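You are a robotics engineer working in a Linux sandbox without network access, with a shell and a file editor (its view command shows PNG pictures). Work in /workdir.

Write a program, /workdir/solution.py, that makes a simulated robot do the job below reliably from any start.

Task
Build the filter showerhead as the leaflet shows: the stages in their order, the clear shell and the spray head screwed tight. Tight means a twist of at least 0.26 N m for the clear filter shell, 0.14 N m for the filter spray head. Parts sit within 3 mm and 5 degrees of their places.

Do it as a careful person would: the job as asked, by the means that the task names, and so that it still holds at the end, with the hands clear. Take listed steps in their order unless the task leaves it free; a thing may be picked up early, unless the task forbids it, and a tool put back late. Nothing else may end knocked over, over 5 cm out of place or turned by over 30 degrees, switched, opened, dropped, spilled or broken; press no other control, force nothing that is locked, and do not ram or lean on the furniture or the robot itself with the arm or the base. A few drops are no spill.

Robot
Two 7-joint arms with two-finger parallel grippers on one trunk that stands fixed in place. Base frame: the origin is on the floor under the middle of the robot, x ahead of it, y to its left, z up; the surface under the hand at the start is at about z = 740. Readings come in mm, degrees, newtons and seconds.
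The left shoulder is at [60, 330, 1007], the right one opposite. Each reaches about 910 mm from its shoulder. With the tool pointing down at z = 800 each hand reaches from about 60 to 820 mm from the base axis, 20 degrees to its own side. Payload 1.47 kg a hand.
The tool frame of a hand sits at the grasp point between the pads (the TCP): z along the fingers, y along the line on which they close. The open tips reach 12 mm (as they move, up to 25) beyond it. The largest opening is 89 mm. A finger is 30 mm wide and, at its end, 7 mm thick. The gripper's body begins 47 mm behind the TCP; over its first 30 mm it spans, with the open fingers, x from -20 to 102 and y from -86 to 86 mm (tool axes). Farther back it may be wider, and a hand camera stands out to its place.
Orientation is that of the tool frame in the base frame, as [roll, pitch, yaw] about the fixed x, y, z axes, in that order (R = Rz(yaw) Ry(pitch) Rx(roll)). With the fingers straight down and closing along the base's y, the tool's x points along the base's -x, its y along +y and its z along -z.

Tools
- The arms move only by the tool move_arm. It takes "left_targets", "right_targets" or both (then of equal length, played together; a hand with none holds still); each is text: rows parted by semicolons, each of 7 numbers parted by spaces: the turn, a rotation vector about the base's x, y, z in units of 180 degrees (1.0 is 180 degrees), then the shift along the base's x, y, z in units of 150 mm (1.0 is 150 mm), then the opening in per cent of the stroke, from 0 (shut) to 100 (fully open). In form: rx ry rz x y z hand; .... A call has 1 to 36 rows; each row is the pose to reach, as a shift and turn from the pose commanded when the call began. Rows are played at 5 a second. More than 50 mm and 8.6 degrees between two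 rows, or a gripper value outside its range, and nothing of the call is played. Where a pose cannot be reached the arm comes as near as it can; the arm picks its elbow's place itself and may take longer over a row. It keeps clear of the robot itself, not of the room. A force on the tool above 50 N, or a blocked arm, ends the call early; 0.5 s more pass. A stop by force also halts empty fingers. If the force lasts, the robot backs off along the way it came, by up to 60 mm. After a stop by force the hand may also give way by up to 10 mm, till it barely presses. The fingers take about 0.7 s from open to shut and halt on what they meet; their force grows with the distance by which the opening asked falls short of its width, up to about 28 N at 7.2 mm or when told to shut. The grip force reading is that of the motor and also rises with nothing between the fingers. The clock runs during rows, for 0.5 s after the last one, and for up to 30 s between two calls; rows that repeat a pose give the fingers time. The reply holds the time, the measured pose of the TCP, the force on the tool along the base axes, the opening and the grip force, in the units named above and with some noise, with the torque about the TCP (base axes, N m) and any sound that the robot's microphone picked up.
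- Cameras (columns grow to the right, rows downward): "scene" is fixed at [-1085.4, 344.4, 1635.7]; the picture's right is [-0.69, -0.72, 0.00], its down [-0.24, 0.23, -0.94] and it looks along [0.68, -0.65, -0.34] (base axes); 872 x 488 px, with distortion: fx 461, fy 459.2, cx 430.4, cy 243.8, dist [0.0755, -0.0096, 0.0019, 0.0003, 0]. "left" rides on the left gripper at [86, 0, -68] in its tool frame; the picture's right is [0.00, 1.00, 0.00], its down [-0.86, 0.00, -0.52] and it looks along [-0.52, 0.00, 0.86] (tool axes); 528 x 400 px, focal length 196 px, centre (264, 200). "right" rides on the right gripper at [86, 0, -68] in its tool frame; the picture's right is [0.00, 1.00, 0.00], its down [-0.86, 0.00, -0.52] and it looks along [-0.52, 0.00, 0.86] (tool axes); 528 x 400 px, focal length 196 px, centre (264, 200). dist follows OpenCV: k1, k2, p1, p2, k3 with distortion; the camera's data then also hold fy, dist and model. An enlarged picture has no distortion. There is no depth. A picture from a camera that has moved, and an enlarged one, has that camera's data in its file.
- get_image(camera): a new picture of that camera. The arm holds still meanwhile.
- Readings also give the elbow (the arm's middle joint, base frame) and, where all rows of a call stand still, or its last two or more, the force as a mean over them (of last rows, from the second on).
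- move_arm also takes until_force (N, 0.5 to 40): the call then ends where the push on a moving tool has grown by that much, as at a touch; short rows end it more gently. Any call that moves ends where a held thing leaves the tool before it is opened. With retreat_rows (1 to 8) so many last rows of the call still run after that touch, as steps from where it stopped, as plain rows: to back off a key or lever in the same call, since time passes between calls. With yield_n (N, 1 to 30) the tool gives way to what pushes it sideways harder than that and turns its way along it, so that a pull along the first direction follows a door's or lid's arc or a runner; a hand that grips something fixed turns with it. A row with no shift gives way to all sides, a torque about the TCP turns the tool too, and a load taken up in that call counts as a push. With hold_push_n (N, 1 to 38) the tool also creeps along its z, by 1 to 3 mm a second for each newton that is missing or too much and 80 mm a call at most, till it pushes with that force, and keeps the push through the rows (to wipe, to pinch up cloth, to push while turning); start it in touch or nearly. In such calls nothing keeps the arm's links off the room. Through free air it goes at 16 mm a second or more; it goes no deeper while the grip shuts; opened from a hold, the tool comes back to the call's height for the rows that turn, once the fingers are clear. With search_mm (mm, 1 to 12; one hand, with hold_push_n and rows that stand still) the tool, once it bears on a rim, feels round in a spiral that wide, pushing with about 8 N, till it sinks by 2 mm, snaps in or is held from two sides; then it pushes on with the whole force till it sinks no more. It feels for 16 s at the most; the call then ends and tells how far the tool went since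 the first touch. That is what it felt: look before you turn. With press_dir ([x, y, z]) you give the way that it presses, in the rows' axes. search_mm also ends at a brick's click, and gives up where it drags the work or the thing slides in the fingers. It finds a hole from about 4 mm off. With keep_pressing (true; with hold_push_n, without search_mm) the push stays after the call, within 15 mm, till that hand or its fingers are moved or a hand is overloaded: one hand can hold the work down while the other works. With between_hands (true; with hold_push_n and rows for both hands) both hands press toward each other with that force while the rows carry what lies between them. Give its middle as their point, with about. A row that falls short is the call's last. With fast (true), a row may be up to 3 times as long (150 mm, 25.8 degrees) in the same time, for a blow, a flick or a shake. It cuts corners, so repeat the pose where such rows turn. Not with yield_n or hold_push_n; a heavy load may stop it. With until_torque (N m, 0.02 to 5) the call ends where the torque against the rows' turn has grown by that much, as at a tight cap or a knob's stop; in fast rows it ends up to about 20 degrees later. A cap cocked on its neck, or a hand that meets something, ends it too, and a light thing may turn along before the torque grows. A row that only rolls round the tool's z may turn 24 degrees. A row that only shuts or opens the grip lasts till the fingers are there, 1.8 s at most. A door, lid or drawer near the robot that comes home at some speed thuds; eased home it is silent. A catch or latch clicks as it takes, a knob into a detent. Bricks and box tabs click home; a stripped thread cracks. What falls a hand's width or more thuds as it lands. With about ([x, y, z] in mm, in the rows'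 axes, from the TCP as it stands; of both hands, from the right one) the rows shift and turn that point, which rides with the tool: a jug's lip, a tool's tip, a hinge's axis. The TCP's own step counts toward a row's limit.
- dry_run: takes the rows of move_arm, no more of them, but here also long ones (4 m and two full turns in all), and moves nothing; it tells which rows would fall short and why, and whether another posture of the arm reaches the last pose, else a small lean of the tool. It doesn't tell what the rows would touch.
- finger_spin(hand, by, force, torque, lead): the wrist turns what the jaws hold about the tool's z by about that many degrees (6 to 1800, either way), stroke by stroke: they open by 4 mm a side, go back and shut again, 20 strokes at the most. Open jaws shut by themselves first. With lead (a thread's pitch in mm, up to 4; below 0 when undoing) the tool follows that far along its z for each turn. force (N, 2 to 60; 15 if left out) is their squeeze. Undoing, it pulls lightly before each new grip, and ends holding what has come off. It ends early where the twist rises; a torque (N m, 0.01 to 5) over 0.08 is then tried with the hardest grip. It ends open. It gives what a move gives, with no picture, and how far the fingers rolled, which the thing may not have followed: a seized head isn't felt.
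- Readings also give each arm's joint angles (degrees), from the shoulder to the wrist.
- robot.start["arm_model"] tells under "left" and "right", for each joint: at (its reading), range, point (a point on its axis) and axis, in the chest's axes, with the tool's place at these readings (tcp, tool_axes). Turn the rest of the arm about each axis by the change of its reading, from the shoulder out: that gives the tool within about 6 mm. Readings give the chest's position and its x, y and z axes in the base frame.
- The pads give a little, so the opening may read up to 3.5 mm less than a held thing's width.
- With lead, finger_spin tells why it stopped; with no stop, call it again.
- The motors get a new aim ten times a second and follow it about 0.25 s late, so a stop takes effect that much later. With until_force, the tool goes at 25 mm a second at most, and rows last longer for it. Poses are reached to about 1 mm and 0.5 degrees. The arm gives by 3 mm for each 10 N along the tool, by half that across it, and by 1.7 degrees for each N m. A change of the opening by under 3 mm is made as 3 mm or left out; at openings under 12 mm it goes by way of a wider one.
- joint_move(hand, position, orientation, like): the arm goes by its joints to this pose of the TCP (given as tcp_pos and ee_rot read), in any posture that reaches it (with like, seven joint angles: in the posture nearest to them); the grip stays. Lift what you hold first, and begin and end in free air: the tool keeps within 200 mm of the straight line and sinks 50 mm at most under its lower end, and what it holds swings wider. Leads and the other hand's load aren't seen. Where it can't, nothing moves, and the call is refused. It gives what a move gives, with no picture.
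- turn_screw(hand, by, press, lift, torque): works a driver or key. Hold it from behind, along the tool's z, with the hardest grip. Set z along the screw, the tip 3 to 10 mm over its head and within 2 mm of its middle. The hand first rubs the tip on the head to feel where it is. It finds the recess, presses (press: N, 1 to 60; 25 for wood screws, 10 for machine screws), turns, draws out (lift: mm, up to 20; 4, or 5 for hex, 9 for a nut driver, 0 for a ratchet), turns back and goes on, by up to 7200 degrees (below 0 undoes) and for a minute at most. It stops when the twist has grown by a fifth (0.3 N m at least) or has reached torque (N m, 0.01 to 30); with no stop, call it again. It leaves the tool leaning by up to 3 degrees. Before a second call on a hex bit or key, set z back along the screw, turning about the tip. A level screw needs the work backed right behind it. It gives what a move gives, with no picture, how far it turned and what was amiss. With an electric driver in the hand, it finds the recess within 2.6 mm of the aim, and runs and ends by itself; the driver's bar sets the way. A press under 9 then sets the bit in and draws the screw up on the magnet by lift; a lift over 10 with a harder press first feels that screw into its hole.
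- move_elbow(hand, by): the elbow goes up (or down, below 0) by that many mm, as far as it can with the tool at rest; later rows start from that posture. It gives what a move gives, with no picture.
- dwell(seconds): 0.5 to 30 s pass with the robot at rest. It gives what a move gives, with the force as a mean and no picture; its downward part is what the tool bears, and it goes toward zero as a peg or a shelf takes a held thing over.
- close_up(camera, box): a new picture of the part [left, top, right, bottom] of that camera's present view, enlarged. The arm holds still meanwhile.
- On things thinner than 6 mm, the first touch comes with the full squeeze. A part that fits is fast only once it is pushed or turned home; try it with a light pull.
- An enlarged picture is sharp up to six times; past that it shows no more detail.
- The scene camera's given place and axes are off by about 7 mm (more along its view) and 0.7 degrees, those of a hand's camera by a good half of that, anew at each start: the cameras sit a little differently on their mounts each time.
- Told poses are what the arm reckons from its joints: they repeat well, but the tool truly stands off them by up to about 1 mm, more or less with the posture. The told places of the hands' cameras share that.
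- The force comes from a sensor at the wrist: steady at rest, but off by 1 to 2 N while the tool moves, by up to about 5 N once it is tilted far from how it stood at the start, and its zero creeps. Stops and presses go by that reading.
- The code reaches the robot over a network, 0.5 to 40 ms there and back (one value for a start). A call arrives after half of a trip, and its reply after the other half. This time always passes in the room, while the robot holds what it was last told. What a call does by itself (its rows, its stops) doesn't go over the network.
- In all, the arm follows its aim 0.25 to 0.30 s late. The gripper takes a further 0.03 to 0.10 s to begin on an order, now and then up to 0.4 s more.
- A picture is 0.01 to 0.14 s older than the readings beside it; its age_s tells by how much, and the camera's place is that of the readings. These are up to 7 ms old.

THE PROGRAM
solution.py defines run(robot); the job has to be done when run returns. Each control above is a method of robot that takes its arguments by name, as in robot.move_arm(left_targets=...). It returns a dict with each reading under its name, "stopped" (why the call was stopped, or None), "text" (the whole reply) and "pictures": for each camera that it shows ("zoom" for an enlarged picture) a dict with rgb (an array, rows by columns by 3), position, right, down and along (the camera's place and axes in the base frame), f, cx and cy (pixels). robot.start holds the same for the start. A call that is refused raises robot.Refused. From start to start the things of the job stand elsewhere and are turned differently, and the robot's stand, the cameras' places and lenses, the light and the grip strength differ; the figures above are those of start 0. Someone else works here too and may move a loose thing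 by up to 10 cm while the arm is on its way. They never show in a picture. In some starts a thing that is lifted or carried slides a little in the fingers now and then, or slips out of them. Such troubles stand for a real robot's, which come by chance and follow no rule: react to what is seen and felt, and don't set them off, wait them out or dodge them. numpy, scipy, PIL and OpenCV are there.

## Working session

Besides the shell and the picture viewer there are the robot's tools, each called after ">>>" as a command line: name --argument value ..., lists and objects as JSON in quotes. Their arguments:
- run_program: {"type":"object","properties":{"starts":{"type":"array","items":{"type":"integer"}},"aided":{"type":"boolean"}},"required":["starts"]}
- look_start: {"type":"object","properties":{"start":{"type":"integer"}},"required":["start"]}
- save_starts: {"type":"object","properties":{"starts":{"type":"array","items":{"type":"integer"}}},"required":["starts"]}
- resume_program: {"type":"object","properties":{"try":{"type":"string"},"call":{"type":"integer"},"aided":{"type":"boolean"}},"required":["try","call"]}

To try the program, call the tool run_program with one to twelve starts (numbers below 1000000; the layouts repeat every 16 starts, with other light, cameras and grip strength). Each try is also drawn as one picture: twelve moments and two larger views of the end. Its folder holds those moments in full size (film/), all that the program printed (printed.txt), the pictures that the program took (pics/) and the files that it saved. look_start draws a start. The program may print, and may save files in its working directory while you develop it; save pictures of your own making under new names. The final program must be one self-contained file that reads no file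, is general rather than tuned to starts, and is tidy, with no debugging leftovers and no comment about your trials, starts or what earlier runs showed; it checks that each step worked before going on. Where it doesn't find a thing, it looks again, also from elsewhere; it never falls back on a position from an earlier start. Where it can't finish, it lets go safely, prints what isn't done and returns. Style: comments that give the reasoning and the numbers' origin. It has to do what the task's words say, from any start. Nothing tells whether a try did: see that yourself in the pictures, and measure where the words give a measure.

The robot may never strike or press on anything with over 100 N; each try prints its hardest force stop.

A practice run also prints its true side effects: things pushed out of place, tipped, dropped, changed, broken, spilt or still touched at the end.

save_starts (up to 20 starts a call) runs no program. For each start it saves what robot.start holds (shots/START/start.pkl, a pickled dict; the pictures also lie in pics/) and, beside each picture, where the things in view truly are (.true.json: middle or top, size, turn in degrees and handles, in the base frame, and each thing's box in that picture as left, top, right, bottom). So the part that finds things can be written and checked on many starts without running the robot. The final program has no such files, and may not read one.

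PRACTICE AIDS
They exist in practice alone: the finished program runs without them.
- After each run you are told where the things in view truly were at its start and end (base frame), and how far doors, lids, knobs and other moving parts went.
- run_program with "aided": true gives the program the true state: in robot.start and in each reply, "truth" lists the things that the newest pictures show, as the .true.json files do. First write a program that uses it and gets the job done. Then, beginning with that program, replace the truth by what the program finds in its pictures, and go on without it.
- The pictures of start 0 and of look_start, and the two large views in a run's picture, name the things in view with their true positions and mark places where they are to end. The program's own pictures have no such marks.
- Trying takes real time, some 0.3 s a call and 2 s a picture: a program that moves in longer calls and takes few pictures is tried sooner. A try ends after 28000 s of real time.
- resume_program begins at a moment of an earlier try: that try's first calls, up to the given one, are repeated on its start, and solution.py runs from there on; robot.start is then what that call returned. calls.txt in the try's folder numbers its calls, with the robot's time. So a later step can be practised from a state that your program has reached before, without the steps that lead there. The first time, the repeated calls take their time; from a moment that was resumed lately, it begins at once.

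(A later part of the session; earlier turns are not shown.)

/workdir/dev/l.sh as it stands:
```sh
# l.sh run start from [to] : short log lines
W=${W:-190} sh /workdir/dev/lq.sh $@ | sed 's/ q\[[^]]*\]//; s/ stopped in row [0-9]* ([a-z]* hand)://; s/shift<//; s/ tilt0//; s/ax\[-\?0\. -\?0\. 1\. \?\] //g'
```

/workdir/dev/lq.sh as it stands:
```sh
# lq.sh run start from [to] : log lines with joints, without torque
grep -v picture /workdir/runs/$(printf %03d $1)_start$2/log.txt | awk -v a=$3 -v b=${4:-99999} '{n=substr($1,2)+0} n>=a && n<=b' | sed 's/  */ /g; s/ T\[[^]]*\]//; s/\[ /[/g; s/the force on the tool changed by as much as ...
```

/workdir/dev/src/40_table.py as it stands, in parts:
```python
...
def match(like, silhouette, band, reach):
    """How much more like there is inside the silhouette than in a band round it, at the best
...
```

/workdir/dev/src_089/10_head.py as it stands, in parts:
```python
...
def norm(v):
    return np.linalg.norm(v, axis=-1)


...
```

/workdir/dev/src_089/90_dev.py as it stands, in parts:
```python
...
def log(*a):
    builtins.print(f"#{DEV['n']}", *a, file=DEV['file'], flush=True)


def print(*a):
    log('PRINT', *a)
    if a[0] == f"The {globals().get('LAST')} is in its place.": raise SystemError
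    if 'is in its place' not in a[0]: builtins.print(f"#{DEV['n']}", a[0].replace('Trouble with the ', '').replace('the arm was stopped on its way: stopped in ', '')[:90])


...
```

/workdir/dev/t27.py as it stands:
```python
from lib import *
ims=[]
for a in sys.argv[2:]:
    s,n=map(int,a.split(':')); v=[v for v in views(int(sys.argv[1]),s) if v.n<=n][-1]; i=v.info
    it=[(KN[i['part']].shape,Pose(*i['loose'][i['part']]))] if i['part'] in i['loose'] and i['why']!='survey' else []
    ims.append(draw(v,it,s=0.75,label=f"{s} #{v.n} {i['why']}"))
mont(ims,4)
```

>>> run_program --starts '[708,709,710,711,712,713,714,715,716,717,718,719]' --aided true

```text
start 708: the program ran to its end; ended at 1038 s after 559 calls; force stops 0; side effects: none; picture: runs/091_start708/film.png
truly, at the start (base frame, mm): shower filter base middle [446.0, -40.0, 809.0], turned 58.0 degrees; filter housing seal middle [498.0, 59.0, 757.0], turned -89.0 degrees; steel filter screen middle [496.0, 149.0, 758.0], turned -89.0 degrees; cotton filter stage middle [695.0, -384.0, 747.0], turned 97.0 degrees; copper filter stage middle [728.0, -4.0, 755.0], turned -76.0 degrees; carbon filter stage middle [528.0, -51.0, 755.0], turned -95.0 degrees; mineral filter stage middle [571.0, 68.0, 755.0], turned -169.0 degrees; steel filter screen middle [504.0, -281.0, 758.0], turned -89.0 degrees; flow restrictor middle [431.0, -201.0, 757.0], turned -105.0 degrees; clear filter shell middle [654.0, -200.0, 776.0], turned -179.0 degrees; filter spray head middle [672.0, -84.0, 780.0], turned 10.0 degrees; brown work board middle [585.0, -64.0, 752.0], turned -89.0 degrees
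truly, at the end (base frame, mm): shower filter base middle [610.0, -63.0, 809.0], turned -32.0 degrees; filter housing seal middle [610.0, -63.0, 780.0], turned -110.0 degrees; steel filter screen middle [611.0, -63.0, 854.0], turned -96.0 degrees; cotton filter stage middle [611.0, -64.0, 803.0], turned 154.0 degrees; copper filter stage middle [611.0, -63.0, 817.0], turned -21.0 degrees; carbon filter stage middle [611.0, -63.0, 831.0], turned -114.0 degrees; mineral filter stage middle [611.0, -63.0, 845.0], turned -172.0 degrees; steel filter screen middle [610.0, -64.0, 794.0], turned -32.0 degrees; clear filter shell middle [610.0, -63.0, 837.0], turned 78.0 degrees; filter spray head middle [610.0, -63.0, 916.0], turned 126.0 degrees
#445 The shell is tightened with 0.48 N m.
#555 The spray head is tightened with 0.29 N m.
#557 The showerhead is built.
559 calls 128 pictures 1541 s, cpu 134

start 709: the program ran to its end; ended at 1091 s after 629 calls; force stops 0; side effects: none; picture: runs/091_start709/film.png
truly, at the start (base frame, mm): shower filter base middle [323.0, -137.0, 809.0], turned 119.0 degrees; filter housing seal middle [359.0, 34.0, 757.0], turned -90.0 degrees; steel filter screen middle [359.0, 125.0, 758.0], turned -90.0 degrees; cotton filter stage middle [438.0, -396.0, 747.0], turned -150.0 degrees; copper filter stage middle [529.0, 199.0, 747.0], turned 80.0 degrees; carbon filter stage middle [426.0, -170.0, 755.0], turned 9.0 degrees; mineral filter stage middle [430.0, 155.0, 755.0], turned 25.0 degrees; steel filter screen middle [359.0, -305.0, 758.0], turned -90.0 degrees; flow restrictor middle [377.0, -28.0, 757.0], turned -120.0 degrees; clear filter shell middle [554.0, -167.0, 776.0], turned 110.0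 degrees; filter spray head middle [529.0, 108.0, 780.0], turned -128.0 degrees; brown work board middle [444.0, -90.0, 752.0], turned -90.0 degrees; shower filter leaflet middle [732.0, -96.0, 873.0], turned -92.0 degrees
truly, at the end (base frame, mm): shower filter base middle [469.0, -90.0, 809.0], turned -153.0 degrees; filter housing seal middle [470.0, -89.0, 780.0], turned 8.0 degrees; steel filter screen middle [470.0, -89.0, 794.0], turned -72.0 degrees; cotton filter stage middle [470.0, -89.0, 803.0], turned -155.0 degrees; copper filter stage middle [469.0, -90.0, 817.0], turned -106.0 degrees; carbon filter stage middle [469.0, -90.0, 831.0], turned -14.0 degrees; mineral filter stage middle [469.0, -90.0, 845.0], turned 7.0 degrees; steel filter screen middle [469.0, -90.0, 854.0], turned -93.0 degrees; flow restrictor middle [469.0, -89.0, 895.0], turned -109.0 degrees; clear filter shell middle [469.0, -90.0, 837.0], turned -88.0 degrees; filter spray head middle [469.0, -90.0, 916.0], turned -130.0 degrees
#109 base: row 12 (right hand): the held thing left the tool; the commanded pose is now the mea
#512 The shell is tightened with 0.49 N m.
#623 The spray head is tightened with 0.33 N m.
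#628 The showerhead is built.
629 calls 160 pictures 1623 s, cpu 107

start 710: the program ran to its end; ended at 958 s after 564 calls; force stops 0; side effects: none; picture: runs/091_start710/film.png
truly, at the start (base frame, mm): shower filter base middle [340.0, 6.0, 809.0], turned -81.0 degrees; filter housing seal middle [359.0, 84.0, 757.0], turned -90.0 degrees; steel filter screen middle [359.0, 175.0, 758.0], turned -90.0 degrees; cotton filter stage middle [578.0, -199.0, 755.0], turned -50.0 degrees; copper filter stage middle [507.0, 267.0, 747.0], turned 11.0 degrees; carbon filter stage middle [386.0, -134.0, 755.0], turned 153.0 degrees; mineral filter stage middle [477.0, 158.0, 755.0], turned 78.0 degrees; steel filter screen middle [359.0, -255.0, 758.0], turned -90.0 degrees; flow restrictor middle [438.0, -137.0, 757.0], turned -26.0 degrees; clear filter shell middle [566.0, -114.0, 776.0], turned -123.0 degrees; filter spray head middle [586.0, 222.0, 780.0], turned -98.0 degrees; brown work board middle [444.0, -40.0, 752.0], turned -90.0 degrees; shower filter leaflet middle [749.0, -10.0, 873.0], turned -93.0 degrees
truly, at the end (base frame, mm): shower filter base middle [469.0, -40.0, 809.0], turned -93.0 degrees; filter housing seal middle [469.0, -40.0, 780.0], turned -109.0 degrees; steel filter screen middle [469.0, -40.0, 854.0], turned -94.0 degrees; cotton filter stage middle [469.0, -40.0, 803.0], turned 96.0 degrees; copper filter stage middle [469.0, -40.0, 817.0], turned 156.0 degrees; carbon filter stage middle [469.0, -40.0, 831.0], turned 104.0 degrees; mineral filter stage middle [469.0, -40.0, 845.0], turned 73.0 degrees; steel filter screen middle [469.0, -40.0, 794.0], turned -95.0 degrees; flow restrictor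 middle [469.0, -40.0, 895.0], turned 32.0 degrees; clear filter shell middle [469.0, -40.0, 837.0], turned 65.0 degrees; filter spray head middle [469.0, -40.0, 916.0], turned -100.0 degrees
#453 The shell is tightened with 0.50 N m.
#560 The spray head is tightened with 0.29 N m.
#562 The showerhead is built.
564 calls 121 pictures 1513 s, cpu 71

start 711: the program ran to its end; ended at 985 s after 573 calls; force stops 0; side effects: none; picture: runs/091_start711/film.png
truly, at the start (base frame, mm): shower filter base middle [410.0, -99.0, 809.0], turned 176.0 degrees; filter housing seal middle [459.0, 84.0, 757.0], turned -90.0 degrees; steel filter screen middle [459.0, 175.0, 758.0], turned -90.0 degrees; cotton filter stage middle [584.0, -214.0, 755.0], turned 146.0 degrees; copper filter stage middle [644.0, 143.0, 755.0], turned 143.0 degrees; carbon filter stage middle [376.0, -21.0, 753.0], turned -38.0 degrees; mineral filter stage middle [565.0, 113.0, 755.0], turned -95.0 degrees; steel filter screen middle [459.0, -255.0, 758.0], turned -90.0 degrees; flow restrictor middle [376.0, -269.0, 749.0], turned 75.0 degrees; clear filter shell middle [667.0, -61.0, 776.0], turned -7.0 degrees; filter spray head middle [602.0, 286.0, 772.0], turned 7.0 degrees; brown work board middle [544.0, -40.0, 752.0], turned -90.0 degrees
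truly, at the end (base frame, mm): shower filter base middle [569.0, -40.0, 809.0], turned 147.0 degrees; filter housing seal middle [570.0, -41.0, 780.0], turned -93.0 degrees; steel filter screen middle [569.0, -40.0, 794.0], turned -93.0 degrees; cotton filter stage middle [569.0, -40.0, 803.0], turned 145.0 degrees; copper filter stage middle [569.0, -41.0, 817.0], turned 141.0 degrees; carbon filter stage middle [569.0, -40.0, 831.0], turned 32.0 degrees; mineral filter stage middle [569.0, -40.0, 845.0], turned -98.0 degrees; steel filter screen middle [569.0, -40.0, 854.0], turned 88.0 degrees; clear filter shell middle [569.0, -40.0, 837.0], turned -81.0 degrees; filter spray head middle [569.0, -40.0, 916.0], turned 5.0 degrees
truly, parts that move: heated towel rail switch slides from 0 (shut) to 13 (open) mm: 0 at the start, 0 to 0 on the way, 0 at the end
#459 The shell is tightened with 0.50 N m.
#567 The spray head is tightened with 0.35 N m.
#570 The showerhead is built.
573 calls 126 pictures 1458 s, cpu 83

start 712: the program ran to its end; ended at 930 s after 511 calls; force stops 0; side effects: none; picture: runs/091_start712/film.png
truly, at the start (base frame, mm): shower filter base middle [419.0, -40.0, 809.0], turned -90.0 degrees; filter housing seal middle [309.0, 84.0, 757.0], turned -90.0 degrees; steel filter screen middle [309.0, 175.0, 758.0], turned -90.0 degrees; cotton filter stage middle [309.0, -337.0, 747.0], turned -146.0 degrees; copper filter stage middle [536.0, 290.0, 747.0], turned -147.0 degrees; carbon filter stage middle [390.0, -198.0, 755.0], turned 32.0 degrees; mineral filter stage middle [412.0, 252.0, 747.0], turned -63.0 degrees; steel filter screen middle [309.0, -255.0, 758.0], turned -90.0 degrees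; flow restrictor middle [364.0, -36.0, 757.0], turned 120.0 degrees; clear filter shell middle [505.0, -50.0, 776.0], turned -70.0 degrees; filter spray head middle [486.0, 56.0, 780.0], turned -35.0 degrees; brown work board middle [394.0, -40.0, 752.0], turned -90.0 degrees; shower filter leaflet middle [719.0, -95.0, 873.0], turned -98.0 degrees
truly, at the end (base frame, mm): shower filter base middle [419.0, -40.0, 809.0], turned -93.0 degrees; filter housing seal middle [419.0, -39.0, 780.0], turned -16.0 degrees; steel filter screen middle [419.0, -39.0, 794.0], turned -124.0 degrees; cotton filter stage middle [419.0, -39.0, 803.0], turned 178.0 degrees; copper filter stage middle [420.0, -40.0, 817.0], turned -153.0 degrees; carbon filter stage middle [420.0, -40.0, 831.0], turned 25.0 degrees; mineral filter stage middle [419.0, -40.0, 845.0], turned -70.0 degrees; steel filter screen middle [420.0, -40.0, 854.0], turned -94.0 degrees; flow restrictor middle [420.0, -40.0, 895.0], turned 27.0 degrees; clear filter shell middle [419.0, -40.0, 837.0], turned 90.0 degrees; filter spray head middle [419.0, -40.0, 916.0], turned -53.0 degrees
#400 The shell is tightened with 0.47 N m.
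#507 The spray head is tightened with 0.35 N m.
#509 The showerhead is built.
511 calls 112 pictures 1378 s, cpu 73

start 713: the program ran to its end; ended at 1013 s after 600 calls; force stops 0; side effects: none; picture: runs/091_start713/film.png
truly, at the start (base frame, mm): shower filter base middle [392.0, 34.0, 809.0], turned 56.0 degrees; filter housing seal middle [436.0, 175.0, 757.0], turned -88.0 degrees; steel filter screen middle [433.0, 266.0, 758.0], turned -88.0 degrees; cotton filter stage middle [533.0, -188.0, 755.0], turned -29.0 degrees; copper filter stage middle [704.0, 344.0, 747.0], turned 119.0 degrees; carbon filter stage middle [479.0, -19.0, 755.0], turned -76.0 degrees; mineral filter stage middle [554.0, 353.0, 747.0], turned -99.0 degrees; steel filter screen middle [448.0, -164.0, 758.0], turned -88.0 degrees; flow restrictor middle [481.0, -68.0, 757.0], turned 71.0 degrees; clear filter shell middle [646.0, 4.0, 776.0], turned 120.0 degrees; filter spray head middle [654.0, 175.0, 780.0], turned -21.0 degrees; brown work board middle [526.0, 53.0, 752.0], turned -88.0 degrees; shower filter leaflet middle [844.0, -38.0, 873.0], turned -96.0 degrees
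truly, at the end (base frame, mm): shower filter base middle [551.0, 54.0, 809.0], turned 29.0 degrees; filter housing seal middle [551.0, 54.0, 780.0], turned -91.0 degrees; steel filter screen middle [551.0, 54.0, 854.0], turned -91.0 degrees; cotton filter stage middle [551.0, 54.0, 803.0], turned -3.0 degrees; copper filter stage middle [551.0, 54.0, 817.0], turned 115.0 degrees; carbon filter stage middle [551.0, 54.0, 831.0], turned -65.0 degrees; mineral filter stage middle [551.0, 54.0, 845.0], turned -133.0 degrees; steel filter screen middle [551.0, 54.0, 794.0], turned -92.0 degrees; flow restrictor middle [551.0, 55.0, 895.0], turned 69.0 degrees; clear filter shell middle [551.0, 54.0, 837.0], turned -88.0 degrees; filter spray head middle [551.0, 54.0, 916.0], turned -23.0 degrees
truly, parts that move: heated towel rail switch slides from 0 (shut) to 13 (open) mm: 0 at the start, 0 to 0 on the way, 0 at the end
#355 mineral stage: row 8 (left hand): the held thing left the tool; the commanded pose is now 
#493 The shell is tightened with 0.47 N m.
#596 The spray head is tightened with 0.32 N m.
#598 The showerhead is built.
600 calls 141 pictures 1512 s, cpu 89

start 714: the program ran to its end; ended at 571 s after 354 calls; force stops 0; side effects: sf shell is still touched; picture: runs/091_start714/film.png
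truly, at the start (base frame, mm): shower filter base middle [505.0, -43.0, 809.0], turned -83.0 degrees; filter housing seal middle [409.0, 185.0, 757.0], turned -90.0 degrees; steel filter screen middle [409.0, 275.0, 758.0], turned -90.0 degrees; cotton filter stage middle [485.0, -213.0, 753.0], turned 39.0 degrees; copper filter stage middle [624.0, 266.0, 755.0], turned -17.0 degrees; carbon filter stage middle [373.0, -79.0, 755.0], turned -25.0 degrees; mineral filter stage middle [499.0, 334.0, 753.0], turned 104.0 degrees; steel filter screen middle [409.0, -155.0, 758.0], turned -90.0 degrees; flow restrictor middle [396.0, -23.0, 757.0], turned 153.0 degrees; clear filter shell middle [627.0, 44.0, 776.0], turned 65.0 degrees; filter spray head middle [642.0, 363.0, 772.0], turned -166.0 degrees; brown work board middle [494.0, 60.0, 752.0], turned -90.0 degrees
truly, at the end (base frame, mm): shower filter base middle [519.0, 60.0, 809.0], turned -89.0 degrees; filter housing seal middle [520.0, 60.0, 780.0], turned -91.0 degrees; steel filter screen middle [519.0, 59.0, 854.0], turned -99.0 degrees; copper filter stage middle [519.0, 59.0, 817.0], turned -18.0 degrees; carbon filter stage middle [520.0, 59.0, 831.0], turned -24.0 degrees; mineral filter stage middle [519.0, 59.0, 845.0], turned 104.0 degrees; steel filter screen middle [519.0, 60.0, 794.0], turned -90.0 degrees; flow restrictor middle [396.0, -23.0, 757.0], turned 153.0 degrees; clear filter shell middle [528.0, 90.0, 935.0], turned -116.0 degrees; filter spray head middle [642.0, 363.0, 772.0], turned -166.0 degrees; brown work board middle [494.0, 60.0, 752.0], turned -90.0 degrees; shower filter leaflet middle [822.0, 73.0, 873.0], turned -91.0 degrees
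#354 shell: the shell doesn't sit in the fingers as it should.
#354 shell: there is no room to lay the shell down.
#354 shell: there is no room to lay the shell down.
#354 shell: there is no room to lay the shell down.
#354 shell: there is no room to lay the shell down.
#354 shell: there is no room to lay the shell down.
#354 shell: there is no room to lay the shell down.
#354 shell: there is no room to lay the shell down.
#354 shell: there is no room to lay the shell down.
#354 shell: there is no room to lay the shell down.
#354 shell: there is no room to lay the shell down.
#354 shell: there is no room to lay the shell down.
#354 shell: there is no room to lay the shell down.
#354 Stopped: the shell can't be put in its place. Not in place: shell, restrictor, spray head.
#354 The hands may not be clear: there is no room to lay the shell down.
354 calls 104 pictures 729 s, cpu 62

start 715: the program ran to its end; ended at 1147 s after 658 calls; force stops 0; side effects: none; picture: runs/091_start715/film.png
truly, at the start (base frame, mm): shower filter base middle [294.0, -84.0, 809.0], turned -26.0 degrees; filter housing seal middle [359.0, 84.0, 757.0], turned -90.0 degrees; steel filter screen middle [359.0, 175.0, 758.0], turned -90.0 degrees; cotton filter stage middle [512.0, -214.0, 755.0], turned 38.0 degrees; copper filter stage middle [503.0, 284.0, 747.0], turned -125.0 degrees; carbon filter stage middle [287.0, 75.0, 755.0], turned 104.0 degrees; mineral filter stage middle [475.0, 104.0, 755.0], turned 76.0 degrees; steel filter screen middle [359.0, -255.0, 758.0], turned -90.0 degrees; flow restrictor middle [325.0, -24.0, 757.0], turned -178.0 degrees; clear filter shell middle [546.0, -24.0, 776.0], turned 90.0 degrees; filter spray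 head middle [573.0, 65.0, 780.0], turned -178.0 degrees; brown work board middle [444.0, -40.0, 752.0], turned -90.0 degrees; shower filter leaflet middle [751.0, 8.0, 873.0], turned -91.0 degrees
truly, at the end (base frame, mm): shower filter base middle [469.0, -40.0, 809.0], turned -33.0 degrees; filter housing seal middle [470.0, -40.0, 780.0], turned -15.0 degrees; steel filter screen middle [470.0, -40.0, 794.0], turned -93.0 degrees; cotton filter stage middle [469.0, -40.0, 803.0], turned 35.0 degrees; copper filter stage middle [469.0, -41.0, 817.0], turned -129.0 degrees; carbon filter stage middle [469.0, -40.0, 831.0], turned 101.0 degrees; mineral filter stage middle [469.0, -40.0, 845.0], turned 41.0 degrees; steel filter screen middle [469.0, -40.0, 854.0], turned 71.0 degrees; flow restrictor middle [470.0, -40.0, 895.0], turned -177.0 degrees; clear filter shell middle [469.0, -40.0, 837.0], turned 91.0 degrees; filter spray head middle [469.0, -40.0, 916.0], turned 58.0 degrees
#438 The shell is tightened with 0.49 N m.
#472 spray head: it isn't where it was.
#654 The spray head is tightened with 0.27 N m.
#656 The showerhead is built.
658 calls 185 pictures 1661 s, cpu 125

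start 716: the program ran to its end; ended at 932 s after 541 calls; force stops 0; side effects: none; picture: runs/091_start716/film.png
truly, at the start (base frame, mm): shower filter base middle [491.0, -80.0, 809.0], turned 139.0 degrees; filter housing seal middle [499.0, 56.0, 757.0], turned -90.0 degrees; steel filter screen middle [498.0, 146.0, 758.0], turned -89.0 degrees; cotton filter stage middle [647.0, -386.0, 747.0], turned 178.0 degrees; copper filter stage middle [678.0, 118.0, 755.0], turned -147.0 degrees; carbon filter stage middle [437.0, -228.0, 755.0], turned -109.0 degrees; mineral filter stage middle [580.0, 47.0, 755.0], turned 83.0 degrees; steel filter screen middle [502.0, -284.0, 758.0], turned -89.0 degrees; flow restrictor middle [582.0, -162.0, 757.0], turned -112.0 degrees; clear filter shell middle [667.0, -115.0, 776.0], turned 41.0 degrees; filter spray head middle [705.0, -14.0, 780.0], turned 128.0 degrees; brown work board middle [585.0, -68.0, 752.0], turned -89.0 degrees
truly, at the end (base frame, mm): shower filter base middle [610.0, -68.0, 809.0], turned 147.0 degrees; filter housing seal middle [611.0, -67.0, 780.0], turned -94.0 degrees; steel filter screen middle [610.0, -67.0, 854.0], turned -93.0 degrees; cotton filter stage middle [611.0, -67.0, 803.0], turned 145.0 degrees; copper filter stage middle [611.0, -68.0, 817.0], turned -151.0 degrees; carbon filter stage middle [610.0, -67.0, 831.0], turned -112.0 degrees; mineral filter stage middle [610.0, -67.0, 845.0], turned 79.0 degrees; steel filter screen middle [610.0, -67.0, 794.0], turned -93.0 degrees; clear filter shell middle [610.0, -68.0, 837.0], turned 87.0 degrees; filter spray head middle [610.0, -68.0, 916.0], turned 125.0 degrees
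#72 base: it isn't where it was.
#422 The shell is tightened with 0.60 N m.
#538 The spray head is tightened with 0.31 N m.
#540 The showerhead is built.
541 calls 133 pictures 1391 s, cpu 93

start 717: the program ran to its end; ended at 1031 s after 598 calls; force stops 0; side effects: none; picture: runs/091_start717/film.png
truly, at the start (base frame, mm): shower filter base middle [305.0, 77.0, 809.0], turned -93.0 degrees; filter housing seal middle [309.0, 184.0, 757.0], turned -90.0 degrees; steel filter screen middle [309.0, 275.0, 758.0], turned -90.0 degrees; cotton filter stage middle [508.0, -177.0, 755.0], turned -176.0 degrees; copper filter stage middle [526.0, 310.0, 755.0], turned -126.0 degrees; carbon filter stage middle [231.0, 6.0, 754.0], turned -16.0 degrees; mineral filter stage middle [389.0, 290.0, 755.0], turned 119.0 degrees; steel filter screen middle [309.0, -155.0, 758.0], turned -90.0 degrees; flow restrictor middle [227.0, -86.0, 749.0], turned -176.0 degrees; clear filter shell middle [448.0, -43.0, 776.0], turned 165.0 degrees; filter spray head middle [465.0, 153.0, 780.0], turned -178.0 degrees; brown work board middle [394.0, 60.0, 752.0], turned -90.0 degrees; shower filter leaflet middle [682.0, -2.0, 873.0], turned -92.0 degrees
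truly, at the end (base frame, mm): shower filter base middle [419.0, 60.0, 809.0], turned -93.0 degrees; filter housing seal middle [419.0, 60.0, 780.0], turned -106.0 degrees; steel filter screen middle [419.0, 60.0, 794.0], turned -162.0 degrees; cotton filter stage middle [420.0, 60.0, 803.0], turned 137.0 degrees; copper filter stage middle [420.0, 60.0, 817.0], turned -125.0 degrees; carbon filter stage middle [419.0, 60.0, 831.0], turned -92.0 degrees; mineral filter stage middle [420.0, 60.0, 845.0], turned 114.0 degrees; steel filter screen middle [420.0, 60.0, 854.0], turned -93.0 degrees; flow restrictor middle [419.0, 60.0, 895.0], turned -156.0 degrees; clear filter shell middle [419.0, 60.0, 837.0], turned -111.0 degrees; filter spray head middle [419.0, 60.0, 916.0], turned 30.0 degrees
#490 The shell is tightened with 0.47 N m.
#595 The spray head is tightened with 0.28 N m.
#597 The showerhead is built.
598 calls 128 pictures 1523 s, cpu 80

start 718: the program ran to its end; ended at 904 s after 533 calls; force stops 0; side effects: none; picture: runs/091_start718/film.png
truly, at the start (base frame, mm): shower filter base middle [456.0, -64.0, 809.0], turned -76.0 degrees; filter housing seal middle [403.0, 82.0, 757.0], turned -89.0 degrees; steel filter screen middle [401.0, 172.0, 758.0], turned -89.0 degrees; cotton filter stage middle [489.0, -276.0, 755.0], turned -3.0 degrees; copper filter stage middle [586.0, 233.0, 753.0], turned -115.0 degrees; carbon filter stage middle [341.0, -234.0, 755.0], turned 35.0 degrees; mineral filter stage middle [493.0, 94.0, 755.0], turned -89.0 degrees; steel filter screen middle [410.0, -258.0, 758.0], turned -89.0 degrees; flow restrictor middle [375.0, -48.0, 757.0], turned -89.0 degrees; clear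 filter shell middle [613.0, -147.0, 776.0], turned 121.0 degrees; filter spray head middle [615.0, 13.0, 780.0], turned -152.0 degrees; brown work board middle [491.0, -41.0, 752.0], turned -89.0 degrees; shower filter leaflet middle [812.0, -107.0, 873.0], turned -82.0 degrees
truly, at the end (base frame, mm): shower filter base middle [516.0, -40.0, 809.0], turned -92.0 degrees; filter housing seal middle [516.0, -40.0, 780.0], turned -108.0 degrees; steel filter screen middle [516.0, -40.0, 854.0], turned -94.0 degrees; cotton filter stage middle [516.0, -40.0, 803.0], turned -6.0 degrees; copper filter stage middle [516.0, -40.0, 817.0], turned -116.0 degrees; carbon filter stage middle [516.0, -40.0, 831.0], turned 31.0 degrees; mineral filter stage middle [516.0, -40.0, 845.0], turned -63.0 degrees; flow restrictor middle [516.0, -40.0, 895.0], turned -91.0 degrees; clear filter shell middle [516.0, -40.0, 837.0], turned 63.0 degrees; filter spray head middle [516.0, -40.0, 916.0], turned -109.0 degrees
#420 The shell is tightened with 0.71 N m.
#529 The spray head is tightened with 0.36 N m.
#531 The showerhead is built.
533 calls 124 pictures 1429 s, cpu 70

start 719: the program ran to its end; ended at 1167 s after 658 calls; force stops 0; side effects: none; picture: runs/091_start719/film.png
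truly, at the start (base frame, mm): shower filter base middle [312.0, 15.0, 809.0], turned 27.0 degrees; filter housing seal middle [309.0, 134.0, 757.0], turned -90.0 degrees; steel filter screen middle [309.0, 225.0, 758.0], turned -90.0 degrees; cotton filter stage middle [339.0, -287.0, 747.0], turned -55.0 degrees; copper filter stage middle [485.0, 306.0, 747.0], turned -75.0 degrees; carbon filter stage middle [433.0, -125.0, 755.0], turned 142.0 degrees; mineral filter stage middle [392.0, 303.0, 747.0], turned -31.0 degrees; steel filter screen middle [309.0, -205.0, 758.0], turned -90.0 degrees; clear filter shell middle [496.0, 42.0, 776.0], turned 146.0 degrees; filter spray head middle [482.0, 191.0, 780.0], turned -115.0 degrees; brown work board middle [394.0, 10.0, 752.0], turned -90.0 degrees; shower filter leaflet middle [695.0, 12.0, 873.0], turned -84.0 degrees
truly, at the end (base frame, mm): shower filter base middle [419.0, 10.0, 809.0], turned 27.0 degrees; filter housing seal middle [419.0, 10.0, 780.0], turned -34.0 degrees; steel filter screen middle [419.0, 10.0, 854.0], turned -93.0 degrees; cotton filter stage middle [419.0, 11.0, 803.0], turned -43.0 degrees; copper filter stage middle [419.0, 10.0, 817.0], turned 113.0 degrees; carbon filter stage middle [419.0, 10.0, 831.0], turned 168.0 degrees; mineral filter stage middle [419.0, 10.0, 845.0], turned -36.0 degrees; clear filter shell middle [419.0, 10.0, 837.0], turned -104.0 degrees; filter spray head middle [419.0, 10.0, 916.0], turned 168.0 degrees
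#77 shell: row 10 (left hand): the held thing left the tool; the commanded pose is now the mea
#97 shell: row 1 (left hand): the held thing left the tool; the commanded pose is now the meas
#144 seal: row 10 (right hand): the held thing left the tool; the commanded pose is now the mea
#467 The shell is tightened with 0.47 N m.
#510 spray head: row 1 (left hand): the held thing left the tool; the commanded pose is now the
#655 The spray head is tightened with 0.31 N m.
#657 The showerhead is built.
658 calls 177 pictures 1629 s, cpu 135
```

```bash
cd /workdir/dev; sh l.sh 91 714 335 354 | cut -c1-330 | head -50; python t27.py 91 714:342 714:348 714:354 2>&1 | tail -3
```

```text
#336 frame [494.67 59.7 747.29] -0.0 72 0.93
#336 still spray head 1.0 1.3
#336 still shell 0.74 3.9
#336 still restrictor 0.97 0.0
#337 follow<travel<park<use r t545 p[329.6 -430.4 1067.2] w60 F[0.5 -0.4 0.1] op52.8 g0.0
#337 PLAN shell left 109 hold [74.8 0. 13.2] ax[-0.98 0. -0.17] q0.00 winding 65 gap 72
#338 follow<travel<pick<fetch l t549 p[636.4 61.3 844.8] w65 tilt11 F[-0.3 -0.3 0.1] op72.3 g0.2
#339 INSPECT shell [603.5 -6. 777.2] ax[0.42 0.91 -0.03] q0.81 -> [602.4 -6. 777.5] ax[0.43 0.9 -0.03] q0.80 ERR[1. -0.8 -0.2] true tilt 92 yaw 129.0
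#340 follow<settle<come_down<pick l t550 p[634.1 64.1 835.4] w65 tilt12 F[-0.3 0.1 0.5] op72.3 g0.0
#341 settle<come_down<pick<fetch l t552 p[634.8 62.8 834.9] w65 tilt12 F[-0.5 0. 0.3] op72.3 g0.1
#342 lower<come_down<pick l t555 p[635. 62.2 775.8] w65 tilt12 F[-0.5 -0.2 0.3] op72.3 g0.0
#343 THERE [-0.41 -0.33 0.09] [602. -6.3 777.6] ax[0.42 0.91 -0.03] q0.89 ERR[0.6 -1.1 0.1] true tilt 92 yaw 129.0
#344 grip<pick<fetch l t556 p[635.1 62.2 776. ] w65 tilt12 F[-0.5 -0.1 0.3] op53.6 g27.6
#345 pick<fetch<advance l t558 p[635. 61.8 795.9] w65 tilt12 F[-1.1 -0.4 1. ] op53.1 g16.5
#345 PLACING shell 75 winding 75 fall 0.0
#346 follow<travel<vantage<locate_stack l t561 p[566.6 234.2 973.2] w75 tilt25 F[-0.5 -0.4 -0.5] op53.1 g27.0
#347 LOCATE [0.11 0.05 -0.23] [519.6 59. 747.1] q0.70 ERR[0.7 -1.2 -0.9] true tilt 0 yaw -89.0
#348 follow<travel<insert<advance l t566 p[520. 58.3 965.7] w75 tilt80 F[1.7 0.6 0.2] op53.1 g27.2
#349 HOLD shell [520.1 58.6 889.5] q0.89 -> [517.6 46.9 890.9] ax[-0.01 0.01 1. ] q0.45 ERR[-7.9 -31.3 0.4] true tilt 0 yaw -116.0 | [520.3 58.9 889.8] ax[-0.01 0. 1. ] q0.28 [
#350 follow<settle<insert<advance l t567 p[522.7 69. 946.6] w75 tilt80 F[0.7 0.6 0.3] op53.1 g27.2
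#351 lower<insert<advance l t568 p[522.7 68.9 944.8] w75 tilt80 F[1. 0.3 1.6] op53.1 g27.2 (force)
#352 lower<insert<advance l t569 p[522.9 68.9 944.8] w75 tilt80 F[0.8 0.6 1.3] op53.1 g27.0 (force)
#352 LOWERED shell short 79.6 ERR[-8.1 -31.5 -0.6] true tilt 1 yaw -116.0
#353 insert<advance<build l t570 p[523.1 69. 954.1] w75 tilt80 F[1.2 0.8 0.1] op53.1 g26.6
#354 HOLD shell [520. 58.7 879.2] q0.45 -> [520.1 58.9 879.2] q0.34 ERR[-7.8 -31. -0.3] true tilt 1 yaw -116.0 | [520.1 58.9 879.2] q0.34 [521.9 61.3 
#354 PRINT Trouble with the shell: the shell doesn't sit in the fingers as it should.
#354 PRINT Trouble with the shell: there is no room to lay the shell down.
#354 PRINT Trouble with the shell: there is no room to lay the shell down.
#354 PRINT Trouble with the shell: there is no room to lay the shell down.
#354 PRINT Trouble with the shell: there is no room to lay the shell down.
#354 PRINT Trouble with the shell: there is no room to lay the shell down.
#354 PRINT Trouble with the shell: there is no room to lay the shell down.
#354 PRINT Trouble with the shell: there is no room to lay the shell down.
#354 PRINT Trouble with the shell: there is no room to lay the shell down.
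#354 PRINT Trouble with the shell: there is no room to lay the shell down.
#354 PRINT Trouble with the shell: there is no room to lay the shell down.
#354 PRINT Trouble with the shell: there is no room to lay the shell down.
#354 PRINT Trouble with the shell: there is no room to lay the shell down.
#354 PRINT Stopped: the shell can't be put in its place. Not in place: shell, restrictor, spray head.
#354 PRINT The hands may not be clear: there is no room to lay the shell down.
```

View /workdir/dev/a.png

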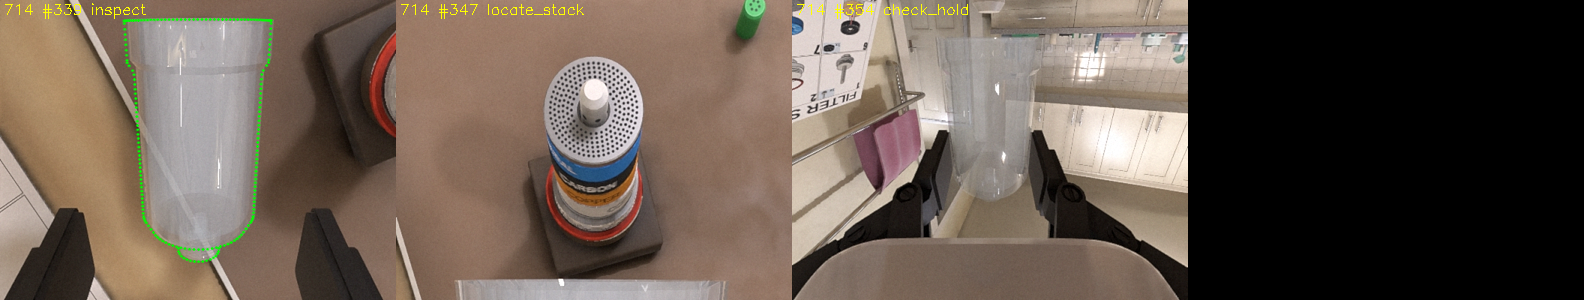

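```bash
cd /workdir/dev; cat > t56.py <<'EOF'
import re,glob,collections,numpy as np,sys
Q=collections.defaultdict(list)
for f in sorted(glob.glob('/workdir/runs/0[5-9]*/log.txt')):
    for l in open(f):
        m=re.match(r'#(\d+) HOLD ([a-z ]+) \[(.*?)\] ax\[(.*?)\] q[\d.]+ -> \[(.*?)\] ax\[(.*?)\] q([\d.]+) ERR\[(.*?)\] true tilt (\d+)[^(|]*\|',l)
        if m:
            a,aa,b,ba,e=(np.array(m[i].split(),float) for i in (3,4,5,6,8))
            h=dict(base=61,shell=55.5,head=32.5,restrictor=9,stage=7).get(m[2].split()[-1],2)
            s=(b+ba*h-e)-(a+aa*h)
            if np.linalg.norm(s)>4.5 or np.linalg.norm(e)>4: print(f.split('/')[3],m[1],m[2],'slide',s.round(),'err',e.round(),'q',m[7],'tilt',m[9])
            if np.linalg.norm(e)<3: Q[m[2].split()[-1]].append(float(m[7]))
for k,v in Q.items(): print(k,len(v),np.percentile(v,[0,2,10,50]).round(2))
EOF
python t56.py | tail -60
```

```text
052_start54 481 mineral stage slide [-1. -0. -5.] err [ 0.  1. -1.] q 0.89 tilt 0
066_start102 292 lower screen slide [-0.  0.  4.] err [ 0. -1. -4.] q 0.52 tilt 1
071_start102 572 restrictor slide [-0. -1.  1.] err [ 1. -3. -4.] q 0.93 tilt 3
090_start613 512 spray head slide [ 0. -0. -8.] err [-0. -0.  0.] q 0.91 tilt 0
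090_start700 106 base slide [ -0.  -2. -13.] err [ 0.  2. -0.] q 0.84 tilt 0
090_start701 524 spray head slide [-0. -0. -5.] err [ 0. -0.  0.] q 0.87 tilt 0
090_start703 297 copper stage slide [ 0. -1. -6.] err [-0.  1.  3.] q 0.94 tilt 0
091_start714 349 shell slide [ 5. 20.  1.] err [ -8. -31.   0.] q 0.45 tilt 0
091_start714 354 shell slide [ 8. 31.  0.] err [ -8. -31.  -0.] q 0.34 tilt 1
head 62 [0.75 0.75 0.78 0.88]
seal 73 [0.69 0.7  0.75 0.83]
base 112 [0.72 0.74 0.78 0.83]
screen 133 [0.67 0.74 0.84 0.89]
stage 267 [0.8  0.82 0.86 0.9 ]
shell 62 [0.65 0.65 0.69 0.8 ]
restrictor 55 [0.66 0.76 0.8  0.89]
```

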